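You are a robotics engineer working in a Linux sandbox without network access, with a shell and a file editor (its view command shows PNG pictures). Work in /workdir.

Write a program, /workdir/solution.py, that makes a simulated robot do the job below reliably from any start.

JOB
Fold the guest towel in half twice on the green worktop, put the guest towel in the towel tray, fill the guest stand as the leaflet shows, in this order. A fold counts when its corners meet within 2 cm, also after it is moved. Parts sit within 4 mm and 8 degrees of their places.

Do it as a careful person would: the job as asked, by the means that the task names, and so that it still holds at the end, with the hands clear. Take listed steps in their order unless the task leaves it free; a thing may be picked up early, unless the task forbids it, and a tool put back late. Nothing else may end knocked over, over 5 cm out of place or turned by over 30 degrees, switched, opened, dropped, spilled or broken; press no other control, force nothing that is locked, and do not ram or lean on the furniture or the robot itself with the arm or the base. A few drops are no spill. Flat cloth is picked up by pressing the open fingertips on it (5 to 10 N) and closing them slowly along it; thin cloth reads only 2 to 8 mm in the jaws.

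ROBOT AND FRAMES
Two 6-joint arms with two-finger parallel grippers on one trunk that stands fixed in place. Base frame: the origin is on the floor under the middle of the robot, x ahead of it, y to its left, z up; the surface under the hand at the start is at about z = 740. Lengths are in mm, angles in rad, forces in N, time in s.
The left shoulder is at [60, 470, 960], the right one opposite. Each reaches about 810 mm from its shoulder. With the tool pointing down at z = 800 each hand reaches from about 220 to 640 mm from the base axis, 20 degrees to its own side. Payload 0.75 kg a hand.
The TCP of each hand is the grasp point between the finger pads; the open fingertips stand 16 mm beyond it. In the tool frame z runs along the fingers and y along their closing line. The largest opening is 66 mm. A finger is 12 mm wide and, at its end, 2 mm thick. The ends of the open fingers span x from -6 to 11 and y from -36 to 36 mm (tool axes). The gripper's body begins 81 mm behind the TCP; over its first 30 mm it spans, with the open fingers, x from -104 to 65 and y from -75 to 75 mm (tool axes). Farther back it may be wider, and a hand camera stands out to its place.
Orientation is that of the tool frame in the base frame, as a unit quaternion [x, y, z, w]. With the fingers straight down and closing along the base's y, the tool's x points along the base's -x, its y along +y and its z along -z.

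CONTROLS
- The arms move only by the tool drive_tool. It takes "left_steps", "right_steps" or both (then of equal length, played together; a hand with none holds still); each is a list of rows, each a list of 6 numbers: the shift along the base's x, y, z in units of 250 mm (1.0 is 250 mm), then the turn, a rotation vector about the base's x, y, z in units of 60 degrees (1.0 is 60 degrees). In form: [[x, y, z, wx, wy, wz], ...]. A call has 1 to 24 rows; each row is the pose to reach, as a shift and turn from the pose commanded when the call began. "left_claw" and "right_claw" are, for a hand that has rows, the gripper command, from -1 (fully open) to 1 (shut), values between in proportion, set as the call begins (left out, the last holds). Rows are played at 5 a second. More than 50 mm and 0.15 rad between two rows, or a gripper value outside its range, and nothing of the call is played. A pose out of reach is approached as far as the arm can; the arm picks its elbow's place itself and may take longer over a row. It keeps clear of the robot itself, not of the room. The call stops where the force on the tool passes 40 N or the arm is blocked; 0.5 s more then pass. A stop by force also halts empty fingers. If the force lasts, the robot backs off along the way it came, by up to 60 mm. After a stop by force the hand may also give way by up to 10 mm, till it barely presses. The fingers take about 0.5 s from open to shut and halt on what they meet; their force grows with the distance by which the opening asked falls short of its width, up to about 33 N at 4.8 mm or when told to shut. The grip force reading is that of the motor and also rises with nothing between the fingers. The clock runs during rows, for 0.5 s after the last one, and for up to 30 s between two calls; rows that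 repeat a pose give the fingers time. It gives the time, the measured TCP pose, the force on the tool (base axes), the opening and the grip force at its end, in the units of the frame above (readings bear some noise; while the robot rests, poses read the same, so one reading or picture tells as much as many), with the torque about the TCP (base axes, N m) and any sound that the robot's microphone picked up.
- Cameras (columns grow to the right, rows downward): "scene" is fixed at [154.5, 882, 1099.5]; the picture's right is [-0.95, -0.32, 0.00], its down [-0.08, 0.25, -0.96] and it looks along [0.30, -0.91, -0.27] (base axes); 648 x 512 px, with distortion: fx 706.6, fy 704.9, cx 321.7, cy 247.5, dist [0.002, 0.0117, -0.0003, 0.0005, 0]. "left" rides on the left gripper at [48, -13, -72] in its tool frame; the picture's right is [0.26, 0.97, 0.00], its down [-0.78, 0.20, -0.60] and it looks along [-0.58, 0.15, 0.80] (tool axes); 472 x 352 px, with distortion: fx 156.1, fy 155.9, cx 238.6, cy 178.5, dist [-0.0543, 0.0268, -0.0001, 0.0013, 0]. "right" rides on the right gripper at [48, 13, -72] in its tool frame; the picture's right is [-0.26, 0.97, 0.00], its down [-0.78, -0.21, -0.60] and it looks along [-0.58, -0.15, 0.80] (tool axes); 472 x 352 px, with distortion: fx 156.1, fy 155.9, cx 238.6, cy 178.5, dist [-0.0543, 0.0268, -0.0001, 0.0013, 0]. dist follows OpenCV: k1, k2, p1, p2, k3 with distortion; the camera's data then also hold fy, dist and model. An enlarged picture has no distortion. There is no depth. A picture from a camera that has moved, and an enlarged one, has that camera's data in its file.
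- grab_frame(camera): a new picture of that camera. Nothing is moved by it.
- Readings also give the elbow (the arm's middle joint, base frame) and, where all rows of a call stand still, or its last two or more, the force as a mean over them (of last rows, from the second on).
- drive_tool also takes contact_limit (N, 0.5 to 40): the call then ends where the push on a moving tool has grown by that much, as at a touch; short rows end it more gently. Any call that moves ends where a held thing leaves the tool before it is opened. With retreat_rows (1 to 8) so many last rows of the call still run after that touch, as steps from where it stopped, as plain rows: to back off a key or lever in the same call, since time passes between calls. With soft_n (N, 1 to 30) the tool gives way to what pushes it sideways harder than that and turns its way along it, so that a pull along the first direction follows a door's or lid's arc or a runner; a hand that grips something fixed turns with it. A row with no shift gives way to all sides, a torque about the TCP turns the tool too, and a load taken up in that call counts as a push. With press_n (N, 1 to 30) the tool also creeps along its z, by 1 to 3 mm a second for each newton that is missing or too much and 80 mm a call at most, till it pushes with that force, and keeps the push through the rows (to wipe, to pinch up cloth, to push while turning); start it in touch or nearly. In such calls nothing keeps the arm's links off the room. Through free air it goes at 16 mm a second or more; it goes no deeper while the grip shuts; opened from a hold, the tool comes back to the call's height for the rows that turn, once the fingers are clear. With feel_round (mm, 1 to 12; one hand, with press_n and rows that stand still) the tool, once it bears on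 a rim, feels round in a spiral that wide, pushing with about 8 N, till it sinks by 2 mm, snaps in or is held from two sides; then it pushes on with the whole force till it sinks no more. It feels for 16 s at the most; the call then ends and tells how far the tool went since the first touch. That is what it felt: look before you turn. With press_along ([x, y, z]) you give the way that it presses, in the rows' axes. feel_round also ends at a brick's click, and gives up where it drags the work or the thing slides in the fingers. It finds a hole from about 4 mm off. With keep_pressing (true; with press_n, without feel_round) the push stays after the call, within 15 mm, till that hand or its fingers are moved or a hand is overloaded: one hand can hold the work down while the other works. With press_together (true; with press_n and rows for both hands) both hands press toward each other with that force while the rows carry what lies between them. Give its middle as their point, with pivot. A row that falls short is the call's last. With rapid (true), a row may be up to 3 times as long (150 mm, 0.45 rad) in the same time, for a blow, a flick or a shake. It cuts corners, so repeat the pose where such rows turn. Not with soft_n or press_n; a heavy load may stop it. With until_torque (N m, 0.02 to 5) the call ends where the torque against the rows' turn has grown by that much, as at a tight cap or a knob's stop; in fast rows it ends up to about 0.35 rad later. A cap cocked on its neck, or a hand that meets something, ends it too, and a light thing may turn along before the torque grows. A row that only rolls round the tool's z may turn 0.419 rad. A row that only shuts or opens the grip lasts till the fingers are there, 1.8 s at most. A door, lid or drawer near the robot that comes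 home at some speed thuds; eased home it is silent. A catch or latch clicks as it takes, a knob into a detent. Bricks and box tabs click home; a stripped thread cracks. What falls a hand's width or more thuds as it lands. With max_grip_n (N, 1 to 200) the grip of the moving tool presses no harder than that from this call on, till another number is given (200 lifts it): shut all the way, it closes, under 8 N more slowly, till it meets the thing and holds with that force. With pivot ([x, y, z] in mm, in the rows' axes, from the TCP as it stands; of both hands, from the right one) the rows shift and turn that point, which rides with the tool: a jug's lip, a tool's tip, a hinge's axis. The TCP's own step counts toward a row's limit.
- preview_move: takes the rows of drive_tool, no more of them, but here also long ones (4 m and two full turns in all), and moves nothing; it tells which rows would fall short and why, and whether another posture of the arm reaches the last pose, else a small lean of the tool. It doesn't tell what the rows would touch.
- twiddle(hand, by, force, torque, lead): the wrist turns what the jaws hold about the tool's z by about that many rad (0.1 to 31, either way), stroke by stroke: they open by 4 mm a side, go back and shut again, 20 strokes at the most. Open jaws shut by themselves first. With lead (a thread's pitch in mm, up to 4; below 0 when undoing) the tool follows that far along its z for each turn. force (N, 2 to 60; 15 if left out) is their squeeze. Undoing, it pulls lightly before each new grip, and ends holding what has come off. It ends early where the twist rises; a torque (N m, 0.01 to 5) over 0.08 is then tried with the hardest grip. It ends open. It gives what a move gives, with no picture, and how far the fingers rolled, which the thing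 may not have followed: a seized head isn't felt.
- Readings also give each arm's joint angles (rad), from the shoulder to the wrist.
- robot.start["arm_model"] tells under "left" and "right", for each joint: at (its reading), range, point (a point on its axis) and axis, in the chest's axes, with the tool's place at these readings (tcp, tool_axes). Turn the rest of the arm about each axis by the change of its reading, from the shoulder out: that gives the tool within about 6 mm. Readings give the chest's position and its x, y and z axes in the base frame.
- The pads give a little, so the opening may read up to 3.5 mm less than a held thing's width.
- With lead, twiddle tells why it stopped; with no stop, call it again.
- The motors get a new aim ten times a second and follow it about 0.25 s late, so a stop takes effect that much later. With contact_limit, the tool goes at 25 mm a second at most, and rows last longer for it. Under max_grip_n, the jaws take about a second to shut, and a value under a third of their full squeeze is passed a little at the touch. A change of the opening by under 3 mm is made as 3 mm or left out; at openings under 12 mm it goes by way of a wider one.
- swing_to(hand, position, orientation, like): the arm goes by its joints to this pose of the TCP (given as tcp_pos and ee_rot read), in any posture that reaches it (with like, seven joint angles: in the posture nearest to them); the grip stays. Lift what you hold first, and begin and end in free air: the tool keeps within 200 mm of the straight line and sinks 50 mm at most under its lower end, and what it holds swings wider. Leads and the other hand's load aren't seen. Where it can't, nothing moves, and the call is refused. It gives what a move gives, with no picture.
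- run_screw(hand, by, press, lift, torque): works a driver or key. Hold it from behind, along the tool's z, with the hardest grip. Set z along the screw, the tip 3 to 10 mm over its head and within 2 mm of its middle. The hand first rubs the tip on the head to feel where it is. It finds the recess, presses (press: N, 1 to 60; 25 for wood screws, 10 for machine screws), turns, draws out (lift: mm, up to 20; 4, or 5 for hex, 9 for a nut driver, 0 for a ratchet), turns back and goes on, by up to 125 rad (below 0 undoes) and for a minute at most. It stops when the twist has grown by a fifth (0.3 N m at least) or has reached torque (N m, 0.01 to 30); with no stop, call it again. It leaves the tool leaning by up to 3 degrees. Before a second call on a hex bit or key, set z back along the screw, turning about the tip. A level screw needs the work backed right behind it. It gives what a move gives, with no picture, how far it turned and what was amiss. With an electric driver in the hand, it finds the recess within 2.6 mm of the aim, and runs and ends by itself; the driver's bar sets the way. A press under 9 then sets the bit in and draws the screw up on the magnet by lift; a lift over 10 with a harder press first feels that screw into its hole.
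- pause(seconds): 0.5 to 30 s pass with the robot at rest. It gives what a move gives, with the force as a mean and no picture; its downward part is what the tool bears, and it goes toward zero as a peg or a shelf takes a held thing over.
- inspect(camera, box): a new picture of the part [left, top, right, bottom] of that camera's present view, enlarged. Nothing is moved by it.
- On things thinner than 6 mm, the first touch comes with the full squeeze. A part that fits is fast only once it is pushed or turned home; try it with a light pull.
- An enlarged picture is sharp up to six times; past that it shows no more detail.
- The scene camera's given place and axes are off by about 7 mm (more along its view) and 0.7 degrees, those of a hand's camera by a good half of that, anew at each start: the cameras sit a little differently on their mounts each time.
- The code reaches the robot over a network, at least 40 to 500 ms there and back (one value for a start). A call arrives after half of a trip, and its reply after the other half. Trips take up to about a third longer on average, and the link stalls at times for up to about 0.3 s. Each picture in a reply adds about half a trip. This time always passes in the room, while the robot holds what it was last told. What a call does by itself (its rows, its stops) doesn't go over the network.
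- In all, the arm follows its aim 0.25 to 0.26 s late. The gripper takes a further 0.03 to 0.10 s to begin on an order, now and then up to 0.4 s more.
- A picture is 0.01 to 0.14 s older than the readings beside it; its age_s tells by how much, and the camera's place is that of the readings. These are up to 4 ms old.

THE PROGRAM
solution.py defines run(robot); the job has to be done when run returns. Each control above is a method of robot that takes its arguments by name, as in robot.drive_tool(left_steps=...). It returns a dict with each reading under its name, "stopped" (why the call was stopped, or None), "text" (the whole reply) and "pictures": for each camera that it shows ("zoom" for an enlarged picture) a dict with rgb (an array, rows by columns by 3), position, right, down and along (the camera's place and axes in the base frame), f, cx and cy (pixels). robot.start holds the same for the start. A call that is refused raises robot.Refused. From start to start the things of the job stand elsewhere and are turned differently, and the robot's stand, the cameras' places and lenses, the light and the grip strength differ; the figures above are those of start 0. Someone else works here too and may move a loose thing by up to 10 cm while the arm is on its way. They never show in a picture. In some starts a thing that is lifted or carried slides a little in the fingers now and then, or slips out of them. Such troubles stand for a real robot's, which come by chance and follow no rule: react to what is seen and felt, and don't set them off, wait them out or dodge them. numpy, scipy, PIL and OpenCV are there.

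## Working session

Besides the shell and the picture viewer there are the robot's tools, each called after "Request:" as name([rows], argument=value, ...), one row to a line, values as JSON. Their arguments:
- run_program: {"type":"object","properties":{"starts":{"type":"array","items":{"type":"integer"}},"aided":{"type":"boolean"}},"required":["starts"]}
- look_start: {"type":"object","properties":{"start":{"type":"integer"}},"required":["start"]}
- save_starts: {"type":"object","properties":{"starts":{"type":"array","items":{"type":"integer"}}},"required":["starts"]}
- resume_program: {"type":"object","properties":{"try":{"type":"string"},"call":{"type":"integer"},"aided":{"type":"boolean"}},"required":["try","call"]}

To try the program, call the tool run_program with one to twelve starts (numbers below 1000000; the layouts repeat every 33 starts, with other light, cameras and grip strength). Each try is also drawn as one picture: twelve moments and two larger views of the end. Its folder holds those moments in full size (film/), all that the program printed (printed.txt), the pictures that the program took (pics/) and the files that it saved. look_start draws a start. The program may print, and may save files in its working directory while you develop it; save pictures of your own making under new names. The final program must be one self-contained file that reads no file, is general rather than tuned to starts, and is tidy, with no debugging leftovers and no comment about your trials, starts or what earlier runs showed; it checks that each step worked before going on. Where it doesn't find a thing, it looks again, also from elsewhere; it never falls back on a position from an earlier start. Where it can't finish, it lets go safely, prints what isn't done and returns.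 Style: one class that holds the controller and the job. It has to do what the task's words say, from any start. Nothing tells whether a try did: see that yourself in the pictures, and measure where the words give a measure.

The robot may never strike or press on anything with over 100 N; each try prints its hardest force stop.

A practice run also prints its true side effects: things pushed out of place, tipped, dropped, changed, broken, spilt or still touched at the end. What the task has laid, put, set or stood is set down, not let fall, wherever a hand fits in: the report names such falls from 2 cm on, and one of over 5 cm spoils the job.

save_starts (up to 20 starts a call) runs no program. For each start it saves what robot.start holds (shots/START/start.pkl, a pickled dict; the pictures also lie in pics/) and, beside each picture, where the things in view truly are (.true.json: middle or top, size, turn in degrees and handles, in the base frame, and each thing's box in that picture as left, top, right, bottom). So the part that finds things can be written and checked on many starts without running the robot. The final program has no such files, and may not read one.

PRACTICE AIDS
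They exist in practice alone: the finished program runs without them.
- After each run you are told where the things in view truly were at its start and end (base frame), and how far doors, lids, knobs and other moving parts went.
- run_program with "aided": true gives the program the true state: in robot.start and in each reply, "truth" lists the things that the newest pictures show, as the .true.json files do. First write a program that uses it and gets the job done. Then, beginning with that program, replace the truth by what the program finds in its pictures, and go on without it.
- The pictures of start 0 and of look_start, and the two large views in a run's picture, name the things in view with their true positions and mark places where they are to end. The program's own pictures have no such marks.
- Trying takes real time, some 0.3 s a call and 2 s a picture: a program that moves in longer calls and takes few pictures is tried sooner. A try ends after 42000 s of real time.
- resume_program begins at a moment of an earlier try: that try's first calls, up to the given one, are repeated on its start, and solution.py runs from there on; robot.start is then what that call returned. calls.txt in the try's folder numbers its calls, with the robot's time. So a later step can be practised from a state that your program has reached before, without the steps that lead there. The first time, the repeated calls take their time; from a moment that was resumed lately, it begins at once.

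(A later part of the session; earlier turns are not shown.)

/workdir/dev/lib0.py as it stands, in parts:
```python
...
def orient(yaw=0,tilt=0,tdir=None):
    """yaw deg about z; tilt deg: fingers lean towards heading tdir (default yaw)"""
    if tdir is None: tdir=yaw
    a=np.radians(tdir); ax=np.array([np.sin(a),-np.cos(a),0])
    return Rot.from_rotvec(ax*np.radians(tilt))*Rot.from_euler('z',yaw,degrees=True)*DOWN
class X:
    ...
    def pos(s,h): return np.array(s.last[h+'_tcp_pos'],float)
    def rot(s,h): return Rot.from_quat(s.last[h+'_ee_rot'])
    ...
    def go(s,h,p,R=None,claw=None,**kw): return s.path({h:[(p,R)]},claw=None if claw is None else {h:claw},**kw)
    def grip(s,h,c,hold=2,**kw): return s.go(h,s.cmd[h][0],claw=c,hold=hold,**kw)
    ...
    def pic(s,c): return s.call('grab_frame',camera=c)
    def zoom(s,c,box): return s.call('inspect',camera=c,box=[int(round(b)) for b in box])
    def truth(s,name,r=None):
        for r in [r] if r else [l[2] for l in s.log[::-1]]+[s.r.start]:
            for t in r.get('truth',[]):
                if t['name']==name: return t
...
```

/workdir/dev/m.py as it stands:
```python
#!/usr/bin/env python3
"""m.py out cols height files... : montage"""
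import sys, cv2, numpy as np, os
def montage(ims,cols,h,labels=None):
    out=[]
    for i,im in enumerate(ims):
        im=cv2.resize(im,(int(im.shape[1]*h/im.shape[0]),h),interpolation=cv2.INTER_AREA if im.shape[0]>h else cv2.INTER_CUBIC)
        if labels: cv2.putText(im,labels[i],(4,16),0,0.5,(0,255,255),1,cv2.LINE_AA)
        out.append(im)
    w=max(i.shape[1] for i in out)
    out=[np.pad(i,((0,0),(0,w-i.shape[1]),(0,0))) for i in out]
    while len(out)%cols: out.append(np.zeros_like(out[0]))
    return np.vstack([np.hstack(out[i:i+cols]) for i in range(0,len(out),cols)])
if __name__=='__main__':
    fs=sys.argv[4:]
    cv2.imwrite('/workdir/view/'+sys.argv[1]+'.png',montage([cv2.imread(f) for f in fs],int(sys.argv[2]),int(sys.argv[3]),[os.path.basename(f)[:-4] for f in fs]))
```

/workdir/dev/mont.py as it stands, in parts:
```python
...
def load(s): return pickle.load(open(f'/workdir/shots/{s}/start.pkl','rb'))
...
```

Request:
run_program(starts=[19], aided=true)

```text
start 19: the program ran to its end; ended at 69 s after 52 calls; force stops 0; side effects: none; picture: runs/004_start19/film.png
truly, at the start (base frame, mm): guest towel middle [454.0, -265.0, 764.0], its own corners [[374.0, -274.0, 743.0], [462.0, -324.0, 743.0], [597.0, -309.0, 743.0], [380.0, -255.0, 794.0]], 22% lying open; green worktop top [582.0, -181.0, 740.0], turned -91.0 degrees; towel tray top [430.0, -609.0, 744.0], turned -65.0 degrees; cotton pot middle [328.0, 240.0, 761.0], turned -129.0 degrees; guest tumbler middle [281.0, -13.0, 776.0], turned 155.0 degrees; wrapped guest soap middle [405.0, -41.0, 754.0], turned -149.0 degrees; blue miniature middle [545.0, 343.0, 777.0], turned -140.0 degrees; yellow miniature middle [432.0, 352.0, 777.0], turned 82.0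 degrees; red miniature middle [466.0, 29.0, 777.0], turned -9.0 degrees; purple miniature middle [400.0, 225.0, 777.0], turned -31.0 degrees; pot lid middle [363.0, 147.0, 747.0], turned 172.0 degrees; tumbler cover middle [509.0, -51.0, 747.0], turned -125.0 degrees; guest stand middle [527.0, 165.0, 751.0], turned -91.0 degrees; leaflet middle [724.0, 5.0, 873.0], turned -85.0 degrees
truly, at the end (base frame, mm): guest towel middle [454.0, -265.0, 764.0], its own corners [[374.0, -274.0, 743.0], [462.0, -324.0, 743.0], [597.0, -309.0, 743.0], [380.0, -255.0, 794.0]], 22% lying open; green worktop top [582.0, -181.0, 740.0], turned -91.0 degrees; towel tray top [430.0, -609.0, 744.0], turned -65.0 degrees; cotton pot middle [328.0, 240.0, 761.0], turned -129.0 degrees; guest tumbler middle [281.0, -13.0, 776.0], turned 155.0 degrees; wrapped guest soap middle [405.0, -41.0, 754.0], turned -149.0 degrees; blue miniature middle [545.0, 343.0, 777.0], turned -140.0 degrees; yellow miniature middle [432.0, 352.0, 777.0], turned 82.0 degrees; red miniature middle [466.0, 29.0, 777.0], turned -9.0 degrees; purple miniature middle [400.0, 225.0, 777.0], turned -31.0 degrees; pot lid middle [363.0, 147.0, 747.0], turned 172.0 degrees; tumbler cover middle [509.0, -51.0, 747.0], turned -125.0 degrees; leaflet middle [724.0, 5.0, 873.0], turned -85.0 degrees; guest stand middle [527.0, 165.0, 751.0], turned -91.0 degrees
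0.1] F [13.8, -6.0, -2.8] w 65.9 0.2
 10 t 14.3 real 16 left [446.  154.6 894.7] err [-4.   4.6 -5.3] [0.6 0.6 0.1] F [-7.1, 5.5, -3.8] w 65.9 0.1
 12 t 19.0 real 20 left [446.3 153.  903.6] err [-3.7  3.   3.6] [-0.2  1.7  0.3] F [-13.4, 11.2, -2.4] w 65.9 0.1
 14 t 22.6 real 23 left [399.5  54.8 903.1] err [-0.5  4.8  3.1] [-0.3  0.2 -0.1] F [-11.4, 15.3, -1.7] w 65.9 0.0
 16 t 25.0 real 25 left [398.2  52.6 902.7] err [-1.8  2.6  2.7] [ 0.1 -0.7 -0.4] F [-0.8, 0.5, 2.1] w 65.9 0.1
 18 t 28.5 real 28 left [347.2 352.  900.4] err [-2.8  2.   0.4] [-0.4  2.   0.1] F [10.2, -5.2, -1.7] w 65.9 0.0
 20 t 30.8 real 30 left [452.5 153.8 997.1] err [ 2.5  3.8 -2.9] [-2.5 -3.1 -0.3] F [-29.1, 17.3, -17.9] w 65.9 0.0
 22 t 33.4 real 33 left [444.3 112.5 881.7] err [ -5.7  12.5 -18.3] [ 2.1  0.5 -1.3] F [11.1, -13.2, -2.7] w 65.9 0.1
 24 t 36.6 real 35 left [439.6 409.  892.9] err [-10.4   9.   -7.1] [-1.9  2.1 -1.1] F [-5.5, -0.2, -4.6] w 65.9 0.0
 26 t 39.8 real 38 left [424.2 212.4 900.4] err [-5.8 12.4  0.4] [-0.5 -0.6 -1.5] F [-10.5, 7.6, -0.5] w 65.9 0.0
 29 t 45.1 real 42 right [ 327.3 -202.5 1002.8] err [-2.7 -2.5  2.8] [ 0.2  0.1 -0.1] F [-8.2, -9.4, -3.2] w 65.9 0.1
 31 t 47.6 real 45 right [ 396.3 -102.   901.3] err [-3.7 -2.   1.3] [ 0.3  0.6 -0.4] F [-9.4, -11.8, -0.4] w 65.9 0.1
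 33 t 50.0 real 47 right [400.  -52.2 900.8] err [ 0.  -2.2  0.8] [-0.2 -0.1  0.1] F [-13.8, -18.3, -2.5] w 65.9 0.0
 35 t 53.4 real 49 right [ 448.3 -101.1  901.3] err [-1.7 -1.1  1.3] [ 0.   1.2 -0.1] F [-16.8, -15.2, -2.8] w 65.9 0.1
 37 t 55.5 real 51 right [ 496.3 -200.2  884.6] err [ -3.7  -0.2 -15.4] [-0.5  2.7  0.3] F [19.4, 11.8, -0.2] w 65.9 0.0
 39 t 57.8 real 53 right [372.2 -71.8 988.2] err [ 22.2 -21.8 -11.8] [ 2.5 -1.7  2.3] F [-7.6, -9.6, -3.0] w 65.9 0.0
 41 t 60.4 real 55 right [467.9 -72.2 867.7] err [ 17.9 -22.2 -32.3] [-0.  -1.1  2.4] F [12.5, 13.7, -2.5] w 65.9 0.1
 43 t 62.4 real 58 right [ 417.7 -124.   873.8] err [ 17.7 -24.  -26.2] [ 1.1 -1.1  2.9] F [0.1, 0.0, -3.9] w 65.9 0.0
 45 t 64.1 real 59 right [ 416.8 -124.9  873.9] err [ 16.8 -24.9 -26.1] [ 0.7 -0.7  2.9] F [-4.9, -4.1, -4.6] w 50.0 0.1
 47 t 65.7 real 61 right [ 417.4 -124.1  874.9] err [ 17.4 -24.1 -25.1] [ 1.1 -0.7  3. ] F [-6.6, -5.8, -5.5] w 33.1 0.0
 49 t 67.5 real 62 right [ 418.  -124.9  875. ] err [ 18.  -24.9 -25. ] [ 0.8 -0.9  2.5] F [-6.7, -6.2, -5.8] w 16.9 0.1
 51 t 69.1 real 64 right [ 417.9 -124.3  875.2] err [ 17.9 -24.3 -24.8] [ 1.  -0.8  2.9] F [4.3, 3.2, -1.2] w 0.0 26.1
```

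```bash
cd /workdir/runs/004_start19; head -5 printed.txt; ls; cd pics; ../../../dev/m.py a 4 352 003_left.png 005_left.png 007_left.png 009_left.png 011_left.png 013_left.png 021_left.png 023_left.png 032_right.png 038_right.png 050_right.png 052_right.png
```

```text
/workdir/runs/004_start19 True
 2 t 4.3 real 5 left [330.4 199.6 994.7] err [ 0.4 -0.4 -5.3] [0.5 1.  0.1] F [9.9, -10.4, 2.2] w 65.9 0.1
 4 t 6.6 real 9 left [425.1 202.7 904.8] err [-4.9  2.7  4.8] [-0.5  0.2  0.1] F [-10.1, 7.2, 0.9] w 65.9 0.1
 6 t 8.4 real 11 left [495.9 153.3 883.5] err [-4.1  3.3  3.5] [-0.6  0.2  0. ] F [-16.3, 10.6, -1.2] w 65.9 0.1
 8 t 10.9 real 13 left [494.9 252.1 867.6] err [ -5.1   2.1 -12.4] [0.2 2.6 0.1] F [13.8, -6.0, -2.8] w 65.9 0.2
calls.txt
film
film.png
log.pkl
pics
printed.txt
solution.py[ WARN:0@0.016] global loadsave.cpp:275 findDecoder imread_('005_left.png'): can't open/read file: check file path/integrity
[ WARN:0@0.017] global loadsave.cpp:275 findDecoder imread_('007_left.png'): can't open/read file: check file path/integrity
[ WARN:0@0.017] global loadsave.cpp:275 findDecoder imread_('009_left.png'): can't open/read file: check file path/integrity
[ WARN:0@0.017] global loadsave.cpp:275 findDecoder imread_('011_left.png'): can't open/read file: check file path/integrity
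[ WARN:0@0.023] global loadsave.cpp:275 findDecoder imread_('021_left.png'): can't open/read file: check file path/integrity
[ WARN:0@0.028] global loadsave.cpp:275 findDecoder imread_('032_right.png'): can't open/read file: check file path/integrity
[ WARN:0@0.028] global loadsave.cpp:275 findDecoder imread_('038_right.png'): can't open/read file: check file path/integrity
[ WARN:0@0.028] global loadsave.cpp:275 findDecoder imread_('050_right.png'): can't open/read file: check file path/integrity
[ WARN:0@0.028] global loadsave.cpp:275 findDecoder imread_('052_right.png'): can't open/read file: check file path/integrity
Traceback (most recent call last):
  File "/workdir/runs/004_start19/pics/../../../dev/m.py", line 16, in <module>
    cv2.imwrite('/workdir/view/'+sys.argv[1]+'.png',montage([cv2.imread(f) for f in fs],int(sys.argv[2]),int(sys.argv[3]),[os.path.basename(f)[:-4] for f in fs]))
                                                    ~~~~~~~^^^^^^^^^^^^^^^^^^^^^^^^^^^^^^^^^^^^^^^^^^^^^^^^^^^^^^^^^^^^^^^^^^^^^^^^^^^^^^^^^^^^^^^^^^^^^^^^^^^^^^
  File "/workdir/runs/004_start19/pics/../../../dev/m.py", line 7, in montage
    im=cv2.resize(im,(int(im.shape[1]*h/im.shape[0]),h),interpolation=cv2.INTER_AREA if im.shape[0]>h else cv2.INTER_CUBIC)
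                          ^^^^^^^^
AttributeError: 'NoneType' object has no attribute 'shape'
```

View /workdir/view/a.png

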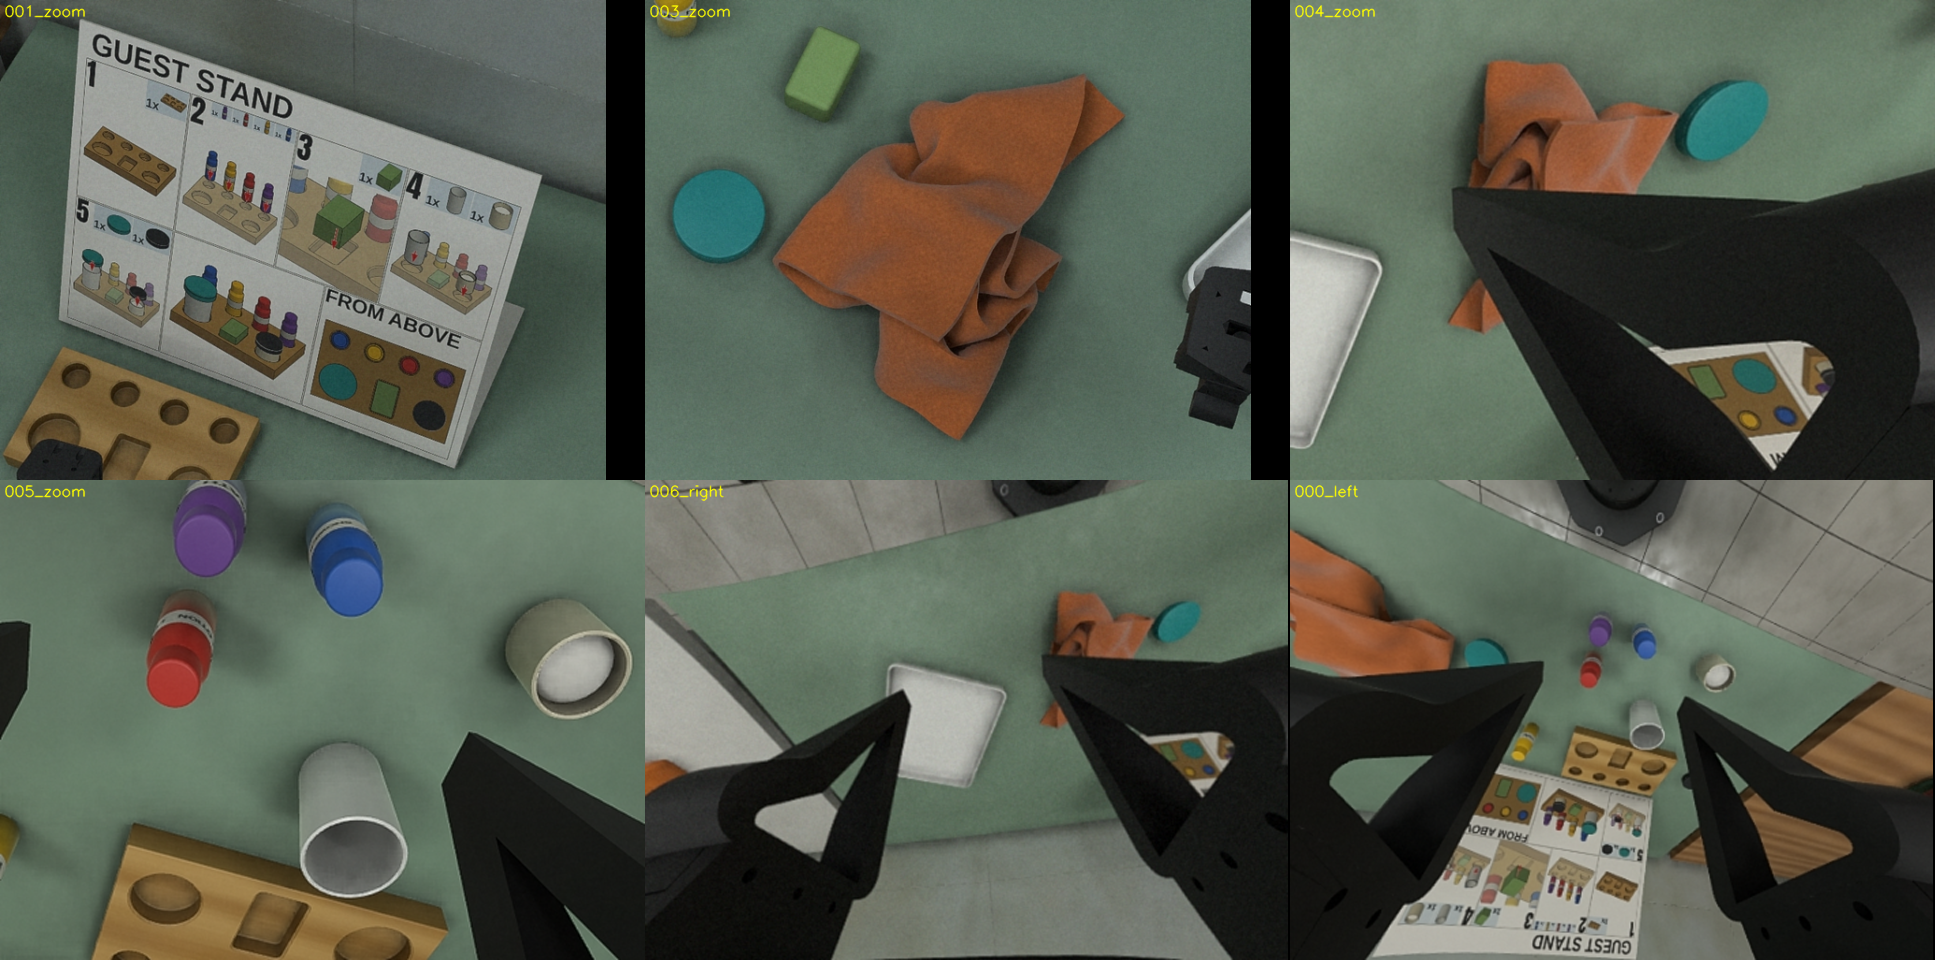

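```bash
cd /workdir; cat > dev/u.py <<'E'
import pickle, numpy as np, cv2, glob, json, sys
from scipy.spatial.transform import Rotation as Rot
from m import montage
np.set_printoptions(suppress=True,precision=2,linewidth=200)
def rundir(n): return glob.glob(f'/workdir/runs/{int(n):03d}_*')[0]
def loadlog(n): return pickle.load(open(rundir(n)+'/log.pkl','rb'))
def pics(n):
    st,log=loadlog(n); out=[]
    for i,l in enumerate(log):
        for c,p in l[2].get('pictures',{}).items():
            out.append(dict(i=i+1,cam=l[1].get('camera',c),p=p,state=l[4],truth=l[2].get('truth')))
    return out
def truth0(s):
    T={}
    for c in ['scene','left','right']:
        for t in json.load(open(f'/workdir/shots/{s%33}/pics/000_{c}.true.json'))['things']:
            T.setdefault(t['name'],{}).update(t)
    return T
def proj(p,P,R=None,c=None):
    if R is None: R=np.array([p['right'],p['down'],p['along']]); c=p['position']
    q=(np.atleast_2d(P)-c)@R.T; z=np.maximum(q[:,2],1); x=q[:,0]/z; y=q[:,1]/z
    if 'dist' in p:
        k1,k2,p1,p2,k3=p['dist']; r=np.minimum(x*x+y*y,6); f=1+k1*r+k2*r*r+k3*r**3
        x,y=x*f+2*p1*x*y+p2*(r+2*x*x),y*f+p1*(r+2*y*y)+2*p2*x*y
    return np.c_[p['f']*x+p['cx'],p.get('fy',p['f'])*y+p['cy']]
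def circ(c,r,z,n=40):
    a=np.linspace(0,2*np.pi,n); return np.c_[c[0]+r*np.cos(a),c[1]+r*np.sin(a),np.full(n,z)]
def rect(c,sz,yaw,z,n=8):
    a=np.radians(yaw); M=np.array([[np.cos(a),np.sin(a)],[-np.sin(a),np.cos(a)]])
    k=np.array([[1,1],[1,-1],[-1,-1],[-1,1],[1,1]])*np.array(sz[:2])/2
    k=np.vstack([np.linspace(k[i],k[i+1],n) for i in range(4)])
    return np.c_[k@M+np.array(c[:2]),np.full(len(k),z)]
def wires(T):
    W=[]
    for n,t in T.items():
        if n in('guest towel','leaflet'): continue
        if n=='green worktop': W.append(rect(t['top'],t['size'],t['yaw'],740,40)); continue
        if n=='towel tray':
            W.append(rect(t.get('top',t.get('centre')),[210,270],t['yaw'],765)); continue
        if n in('guest stand','wrapped guest soap'): W.append(rect(t['centre'],t['size'],t['yaw'],t['foot_top_z'][1]))
        else: W.append(circ(t['centre'],t['size'][0]/2,t['foot_top_z'][1]))
    return W
def draw(im,p,W,col=(255,0,255),R=None,c=None,s=1):
    for w in W: cv2.polylines(im,[np.round(np.clip((proj(p,w,R,c)+.5)*s-.5,-3000,3000)*8).astype(np.int32)],False,col,1,cv2.LINE_AA,3)
    return im
def show(ims,cols,h,labels=None,name='a'):
    cv2.imwrite(f'/workdir/view/{name}.png',montage([np.ascontiguousarray(i[...,::-1]) for i in ims],cols,h,labels))
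E
cd dev; python3 - <<'E'
from u import *
P=pics(4); T=truth0(19)
sel=[0,1,2,4,5,9,10,11,14,17,-2,-1]
show([draw(P[i]['p']['rgb'].copy(),P[i]['p'],wires(T)) for i in sel],4,352,[str(P[i]['i']) for i in sel])
E
```

```text
(no output)
```

View /workdir/view/a.png

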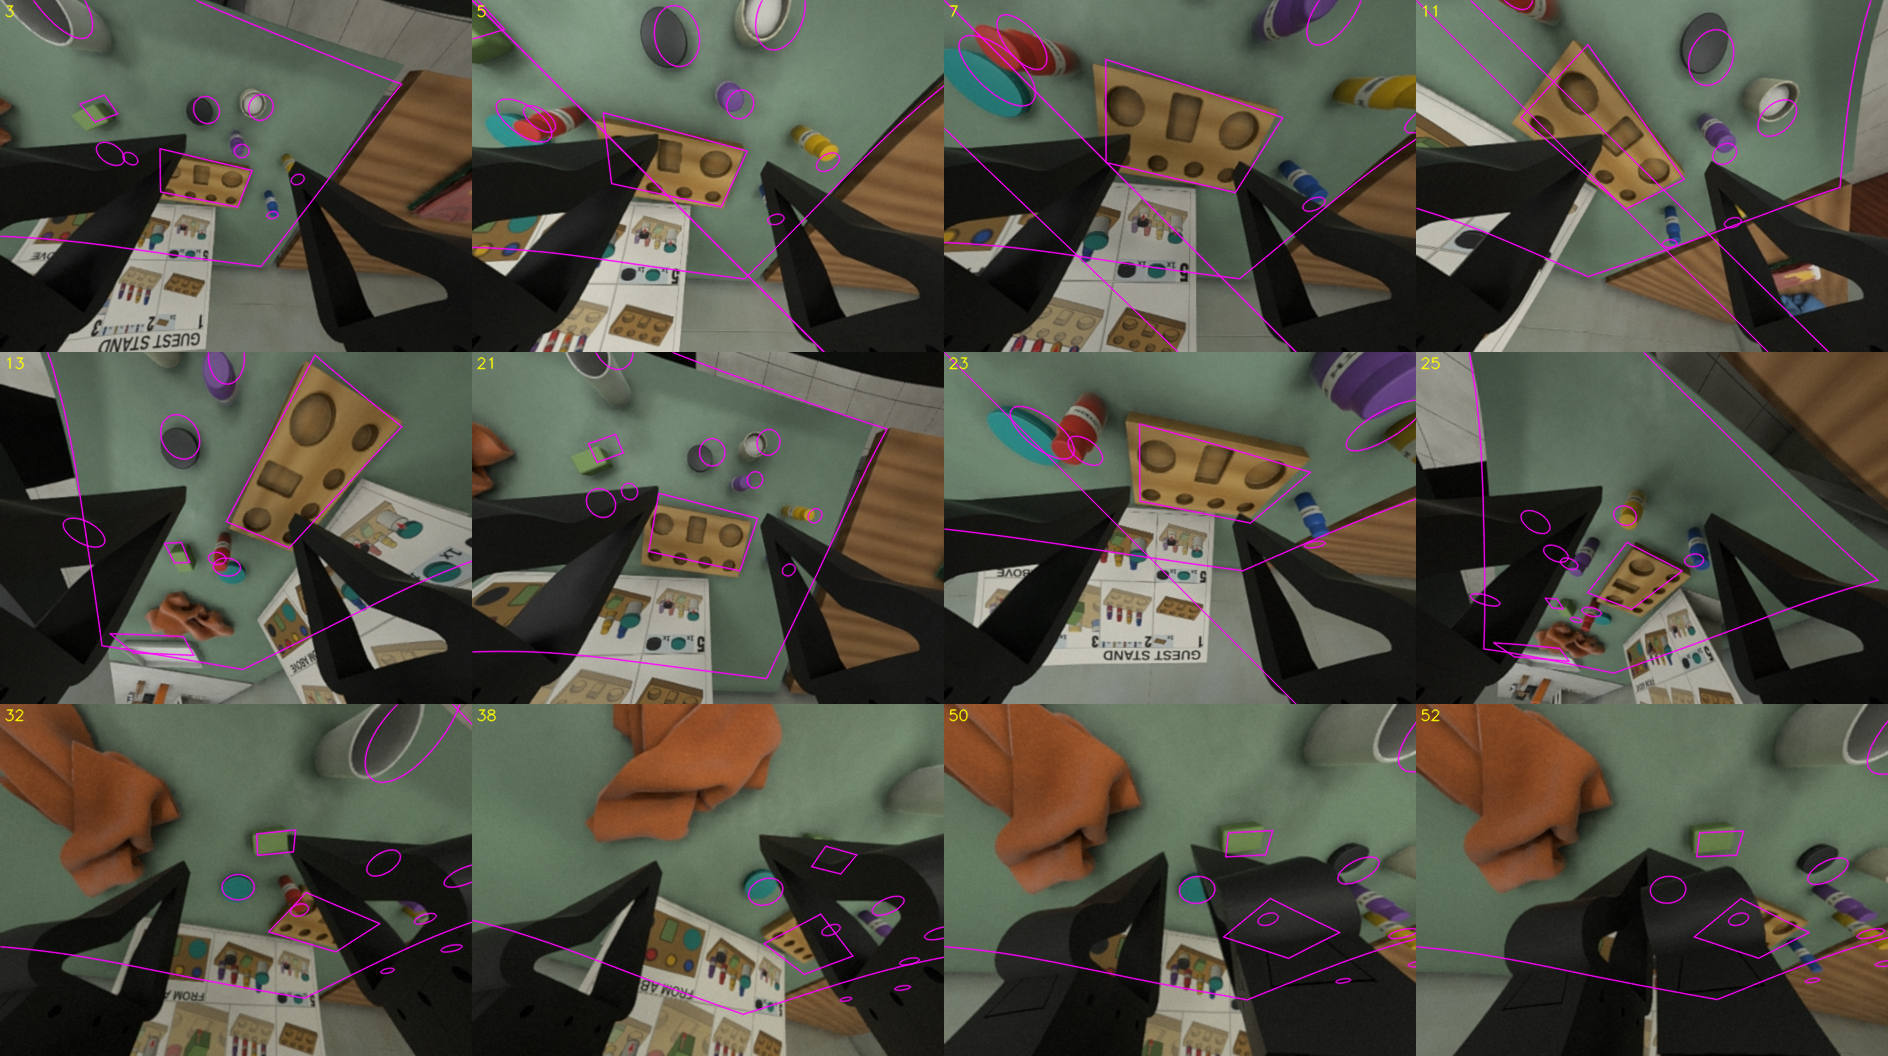

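```bash
cd /workdir; cat >> dev/lib0.py <<'E'
def proj(p,P):
    R=np.array([p['right'],p['down'],p['along']]); q=(np.atleast_2d(P)-p['position'])@R.T
    return np.c_[p['f']*q[:,0]/q[:,2]+p['cx'],p['f']*q[:,1]/q[:,2]+p['cy']]
def szoom(x,P,r=250):
    p=x.r.start['pictures']['scene']; u=proj(p,P)[0]; d=np.linalg.norm(np.array(P)-p['position']); w=r*p['f']/d
    b=np.array([u[0]-w*1.26,u[1]-w,u[0]+w*1.26,u[1]+w]); b=np.clip(b,0,[648,512,648,512])
    return x.zoom('scene',b)
def tw(x,tag=''):
    t=x.truth('guest towel'); print(tag,'towel',np.array(t['own_corners']).astype(int).tolist(),t['lies_open'],{k:v for k,v in t.items() if k not in('own_corners','lies_open','name','corners','centre','top_z')})
    return np.array(t['own_corners'])
def fix(x,h,p,R=None,n=2,tol=1.5):
    """closed loop on readings"""
    p=np.array(p,float)
    for i in range(n+1):
        e=p-x.pos(h)
        if i and np.linalg.norm(e)<tol: break
        Rc=x.cmd[h][1] if R is None else R*x.rot(h).inv()*x.cmd[h][1]
        x.go(h,x.cmd[h][0]+e,Rc,hold=1)
def pinch(x,h,press=7,steps=(0.2,0.6,1)):
    x.go(h,x.cmd[h][0],hold=5,press_n=press); x.st(h,'pressed')
    for c in steps:
        x.grip(h,c,hold=1,press_n=press); x.st(h,'close')
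    x.cmd[h]=(x.pos(h),x.rot(h))
E
cat > dev/e2.py <<'E'
def exp(x):
    c=tw(x); szoom(x,c.mean(0),170)
    h='right'; p=c[2]+(c[1]+c[3]-2*c[2])/np.linalg.norm(c[1]+c[3]-2*c[2])*15; p[2]=800
    R=orient(0)
    x.go(h,[p[0]-150,p[1],950],R); x.pic(h)
    x.go(h,p,R,claw=-0.3); fix(x,h,p,R); x.st(h); x.pic(h)
    p[2]=765; fix(x,h,p,R); x.st(h); x.pic(h); szoom(x,p,100)
    pinch(x,h); x.pic(h);  szoom(x,p,100); tw(x)
    x.go(h,p+[-30,0,100],R); x.st(h); x.pic(h); tw(x)
    x.go(h,[450,-270,1000],R); x.st(h); szoom(x,[450,-270,900]); tw(x)
    x.go(h,[420,-270,1220],R,hold=5); x.st(h); x.pic('scene'); tw(x)
    x.go('left',[380,100,1000],orient(-70,50),hold=2); x.st('left'); x.pic('left')
    for yaw in (45,90,135,):
        x.go(h,[420,-270,1220],orient(yaw),hold=4); x.st(h); x.pic('left'); tw(x)
    x.pic('scene')
E
cat dev/lib0.py dev/e2.py > solution.py
```

```text
(no output)
```

Request:
run_program(starts=[19], aided=true)

```text
start 19: the program ran to its end; ended at 39 s after 33 calls; force stops 0; side effects: guest towel is still touched; picture: runs/005_start19/film.png
truly, at the start (base frame, mm): guest towel middle [454.0, -265.0, 764.0], its own corners [[374.0, -274.0, 743.0], [462.0, -324.0, 743.0], [597.0, -309.0, 743.0], [380.0, -255.0, 794.0]], 22% lying open; green worktop top [582.0, -181.0, 740.0], turned -91.0 degrees; towel tray top [430.0, -609.0, 744.0], turned -65.0 degrees; cotton pot middle [328.0, 240.0, 761.0], turned -129.0 degrees; guest tumbler middle [281.0, -13.0, 776.0], turned 155.0 degrees; wrapped guest soap middle [405.0, -41.0, 754.0], turned -149.0 degrees; blue miniature middle [545.0, 343.0, 777.0], turned -140.0 degrees; yellow miniature middle [432.0, 352.0, 777.0], turned 82.0 degrees; red miniature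 middle [466.0, 29.0, 777.0], turned -9.0 degrees; purple miniature middle [400.0, 225.0, 777.0], turned -31.0 degrees; pot lid middle [363.0, 147.0, 747.0], turned 172.0 degrees; tumbler cover middle [509.0, -51.0, 747.0], turned -125.0 degrees; guest stand middle [527.0, 165.0, 751.0], turned -91.0 degrees; leaflet middle [724.0, 5.0, 873.0], turned -85.0 degrees
truly, at the end (base frame, mm): guest towel middle [433.0, -289.0, 941.0], its own corners [[422.0, -317.0, 743.0], [440.0, -211.0, 786.0], [422.0, -273.0, 1174.0], [431.0, -339.0, 979.0]], 11% lying open; green worktop top [582.0, -181.0, 740.0], turned -91.0 degrees; towel tray top [430.0, -609.0, 744.0], turned -65.0 degrees; cotton pot middle [328.0, 240.0, 761.0], turned -129.0 degrees; guest tumbler middle [281.0, -13.0, 776.0], turned 155.0 degrees; wrapped guest soap middle [405.0, -41.0, 754.0], turned -149.0 degrees; blue miniature middle [545.0, 343.0, 777.0], turned -140.0 degrees; yellow miniature middle [432.0, 352.0, 777.0], turned 82.0 degrees; red miniature middle [466.0, 29.0, 777.0], turned -9.0 degrees; purple miniature middle [400.0, 225.0, 777.0], turned -31.0 degrees; pot lid middle [363.0, 147.0, 747.0], turned 172.0 degrees; tumbler cover middle [509.0, -51.0, 747.0], turned -125.0 degrees; guest stand middle [527.0, 165.0, 751.0], turned -91.0 degrees; leaflet middle [724.0, 5.0, 873.0], turned -85.0 degrees
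 towel [[374, -274, 743], [462, -324, 743], [597, -309, 743], [380, -255, 794]] 0.22 {}
 6 t 6.1 real 9 right [ 583.4 -307.1  799.7] err [-2.5 -2.8  0.6] [ 0.5  0.2 -0.5] F [-16.8, -5.6, 0.7] w 42.9 0.0
 10 t 9.4 real 21 right [ 580.7 -306.3  763.3] err [-2.8 -0.4  2.1] [ 0.5 -0.2 -0.1] F [-9.5, -2.4, 4.1] w 42.9 0.0
pressed 13 t 11.6 real 30 right [ 581.3 -306.   758.4] err [-2.2 -0.1 -2.8] [ 0.7 -0.2 -0. ] F [-18.1, -6.0, 11.6] w 42.9 0.1
close 14 t 12.9 real 37 right [ 581.7 -303.3  758.3] err [-1.8  2.6 -2.9] [ 0.9 -0.6  0.1] F [-4.5, -0.2, 12.3] w 27.0 0.6
close 15 t 14.1 real 44 right [ 582.  -300.9  758.4] err [-1.5  5.  -2.8] [ 1.1 -0.7  0.1] F [1.2, 3.2, 12.1] w 13.5 3.7
close 16 t 20.0 real 81 right [ 582.1 -301.5  759.3] err [-1.4  4.4 -1.9] [ 1.  -0.7  0.1] F [-3.0, 0.2, 11.0] w 6.8 13.2
 towel [[374, -274, 743], [462, -324, 743], [589, -303, 748], [380, -252, 792]] 0.23 {}
 19 t 21.8 real 91 right [ 551.7 -313.3  838.2] err [ -0.5  -5.9 -26.8] [-0.6  1.9  0.2] F [18.2, 5.9, -3.7] w 2.3 33.6
 towel [[374, -274, 742], [462, -324, 743], [556, -315, 828], [377, -250, 789]] 0.21 {}
 21 t 23.6 real 98 right [ 452.7 -274.9  980.4] err [  2.7  -4.9 -19.6] [-1.1  1.5  0. ] F [15.2, 6.3, 1.2] w 2.3 33.1
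 towel [[374, -274, 743], [461, -325, 743], [456, -276, 971], [373, -283, 784]] 0.15 {}
 23 t 25.8 real 108 right [ 425.4 -274.6 1185.5] err [  5.4  -4.6 -34.5] [-0.6  0.5  0. ] F [-18.3, -9.9, -18.6] w 2.3 33.1
 towel [[367, -263, 743], [423, -313, 788], [430, -278, 1176], [370, -218, 987]] 0.11 {}
 25 t 29.5 real 119 left [ 378.   100.7 1007.9] err [-2.   0.7  7.9] [-0.5  0.6 -0.9] F [0.7, -1.4, 4.7] w 65.9 0.0
 27 t 32.5 real 131 right [ 426.5 -273.4 1185.2] err [  6.5  -3.4 -34.8] [-0.4  0.2 -0.8] F [0.6, 1.6, 3.5] w 2.1 33.3
 towel [[375, -278, 743], [484, -290, 789], [429, -273, 1176], [361, -280, 982]] 0.11 {}
 29 t 35.5 real 142 right [ 427.3 -273.  1183.9] err [  7.3  -3.  -36.1] [-0.3  0.6 -0.3] F [-12.0, -5.7, -12.0] w 2.1 32.7
 towel [[396, -307, 743], [480, -246, 787], [425, -271, 1175], [383, -324, 980]] 0.11 {}
 31 t 38.6 real 153 right [ 427.9 -272.9 1182.6] err [  7.9  -2.9 -37.4] [-0.3  0.7 -0.4] F [-11.0, -5.2, -10.7] w 2.1 32.8
 towel [[422, -316, 743], [444, -213, 786], [422, -273, 1174], [430, -339, 979]] 0.11 {}
```

```bash
cd /workdir/dev; python3 - <<'E'
from u import *
P=pics(5)
ims=[]
for q in P:
    im=q['p']['rgb'].copy()
    t=[t for t in q['truth'] if t['name']=='guest towel']
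    if t:
        for k,uv in enumerate(proj(q['p'],np.array(t[0]['own_corners']))):
            if np.abs(uv).max()<2000: cv2.circle(im,tuple(uv.astype(int)),3,(0,255,255),1); cv2.putText(im,str(k),tuple(uv.astype(int)+4),0,0.5,(0,255,255),1)
    ims.append(im)
print(len(ims))
show(ims,5,300,[str(q['i']) for q in P])
E
```

```text
15
```

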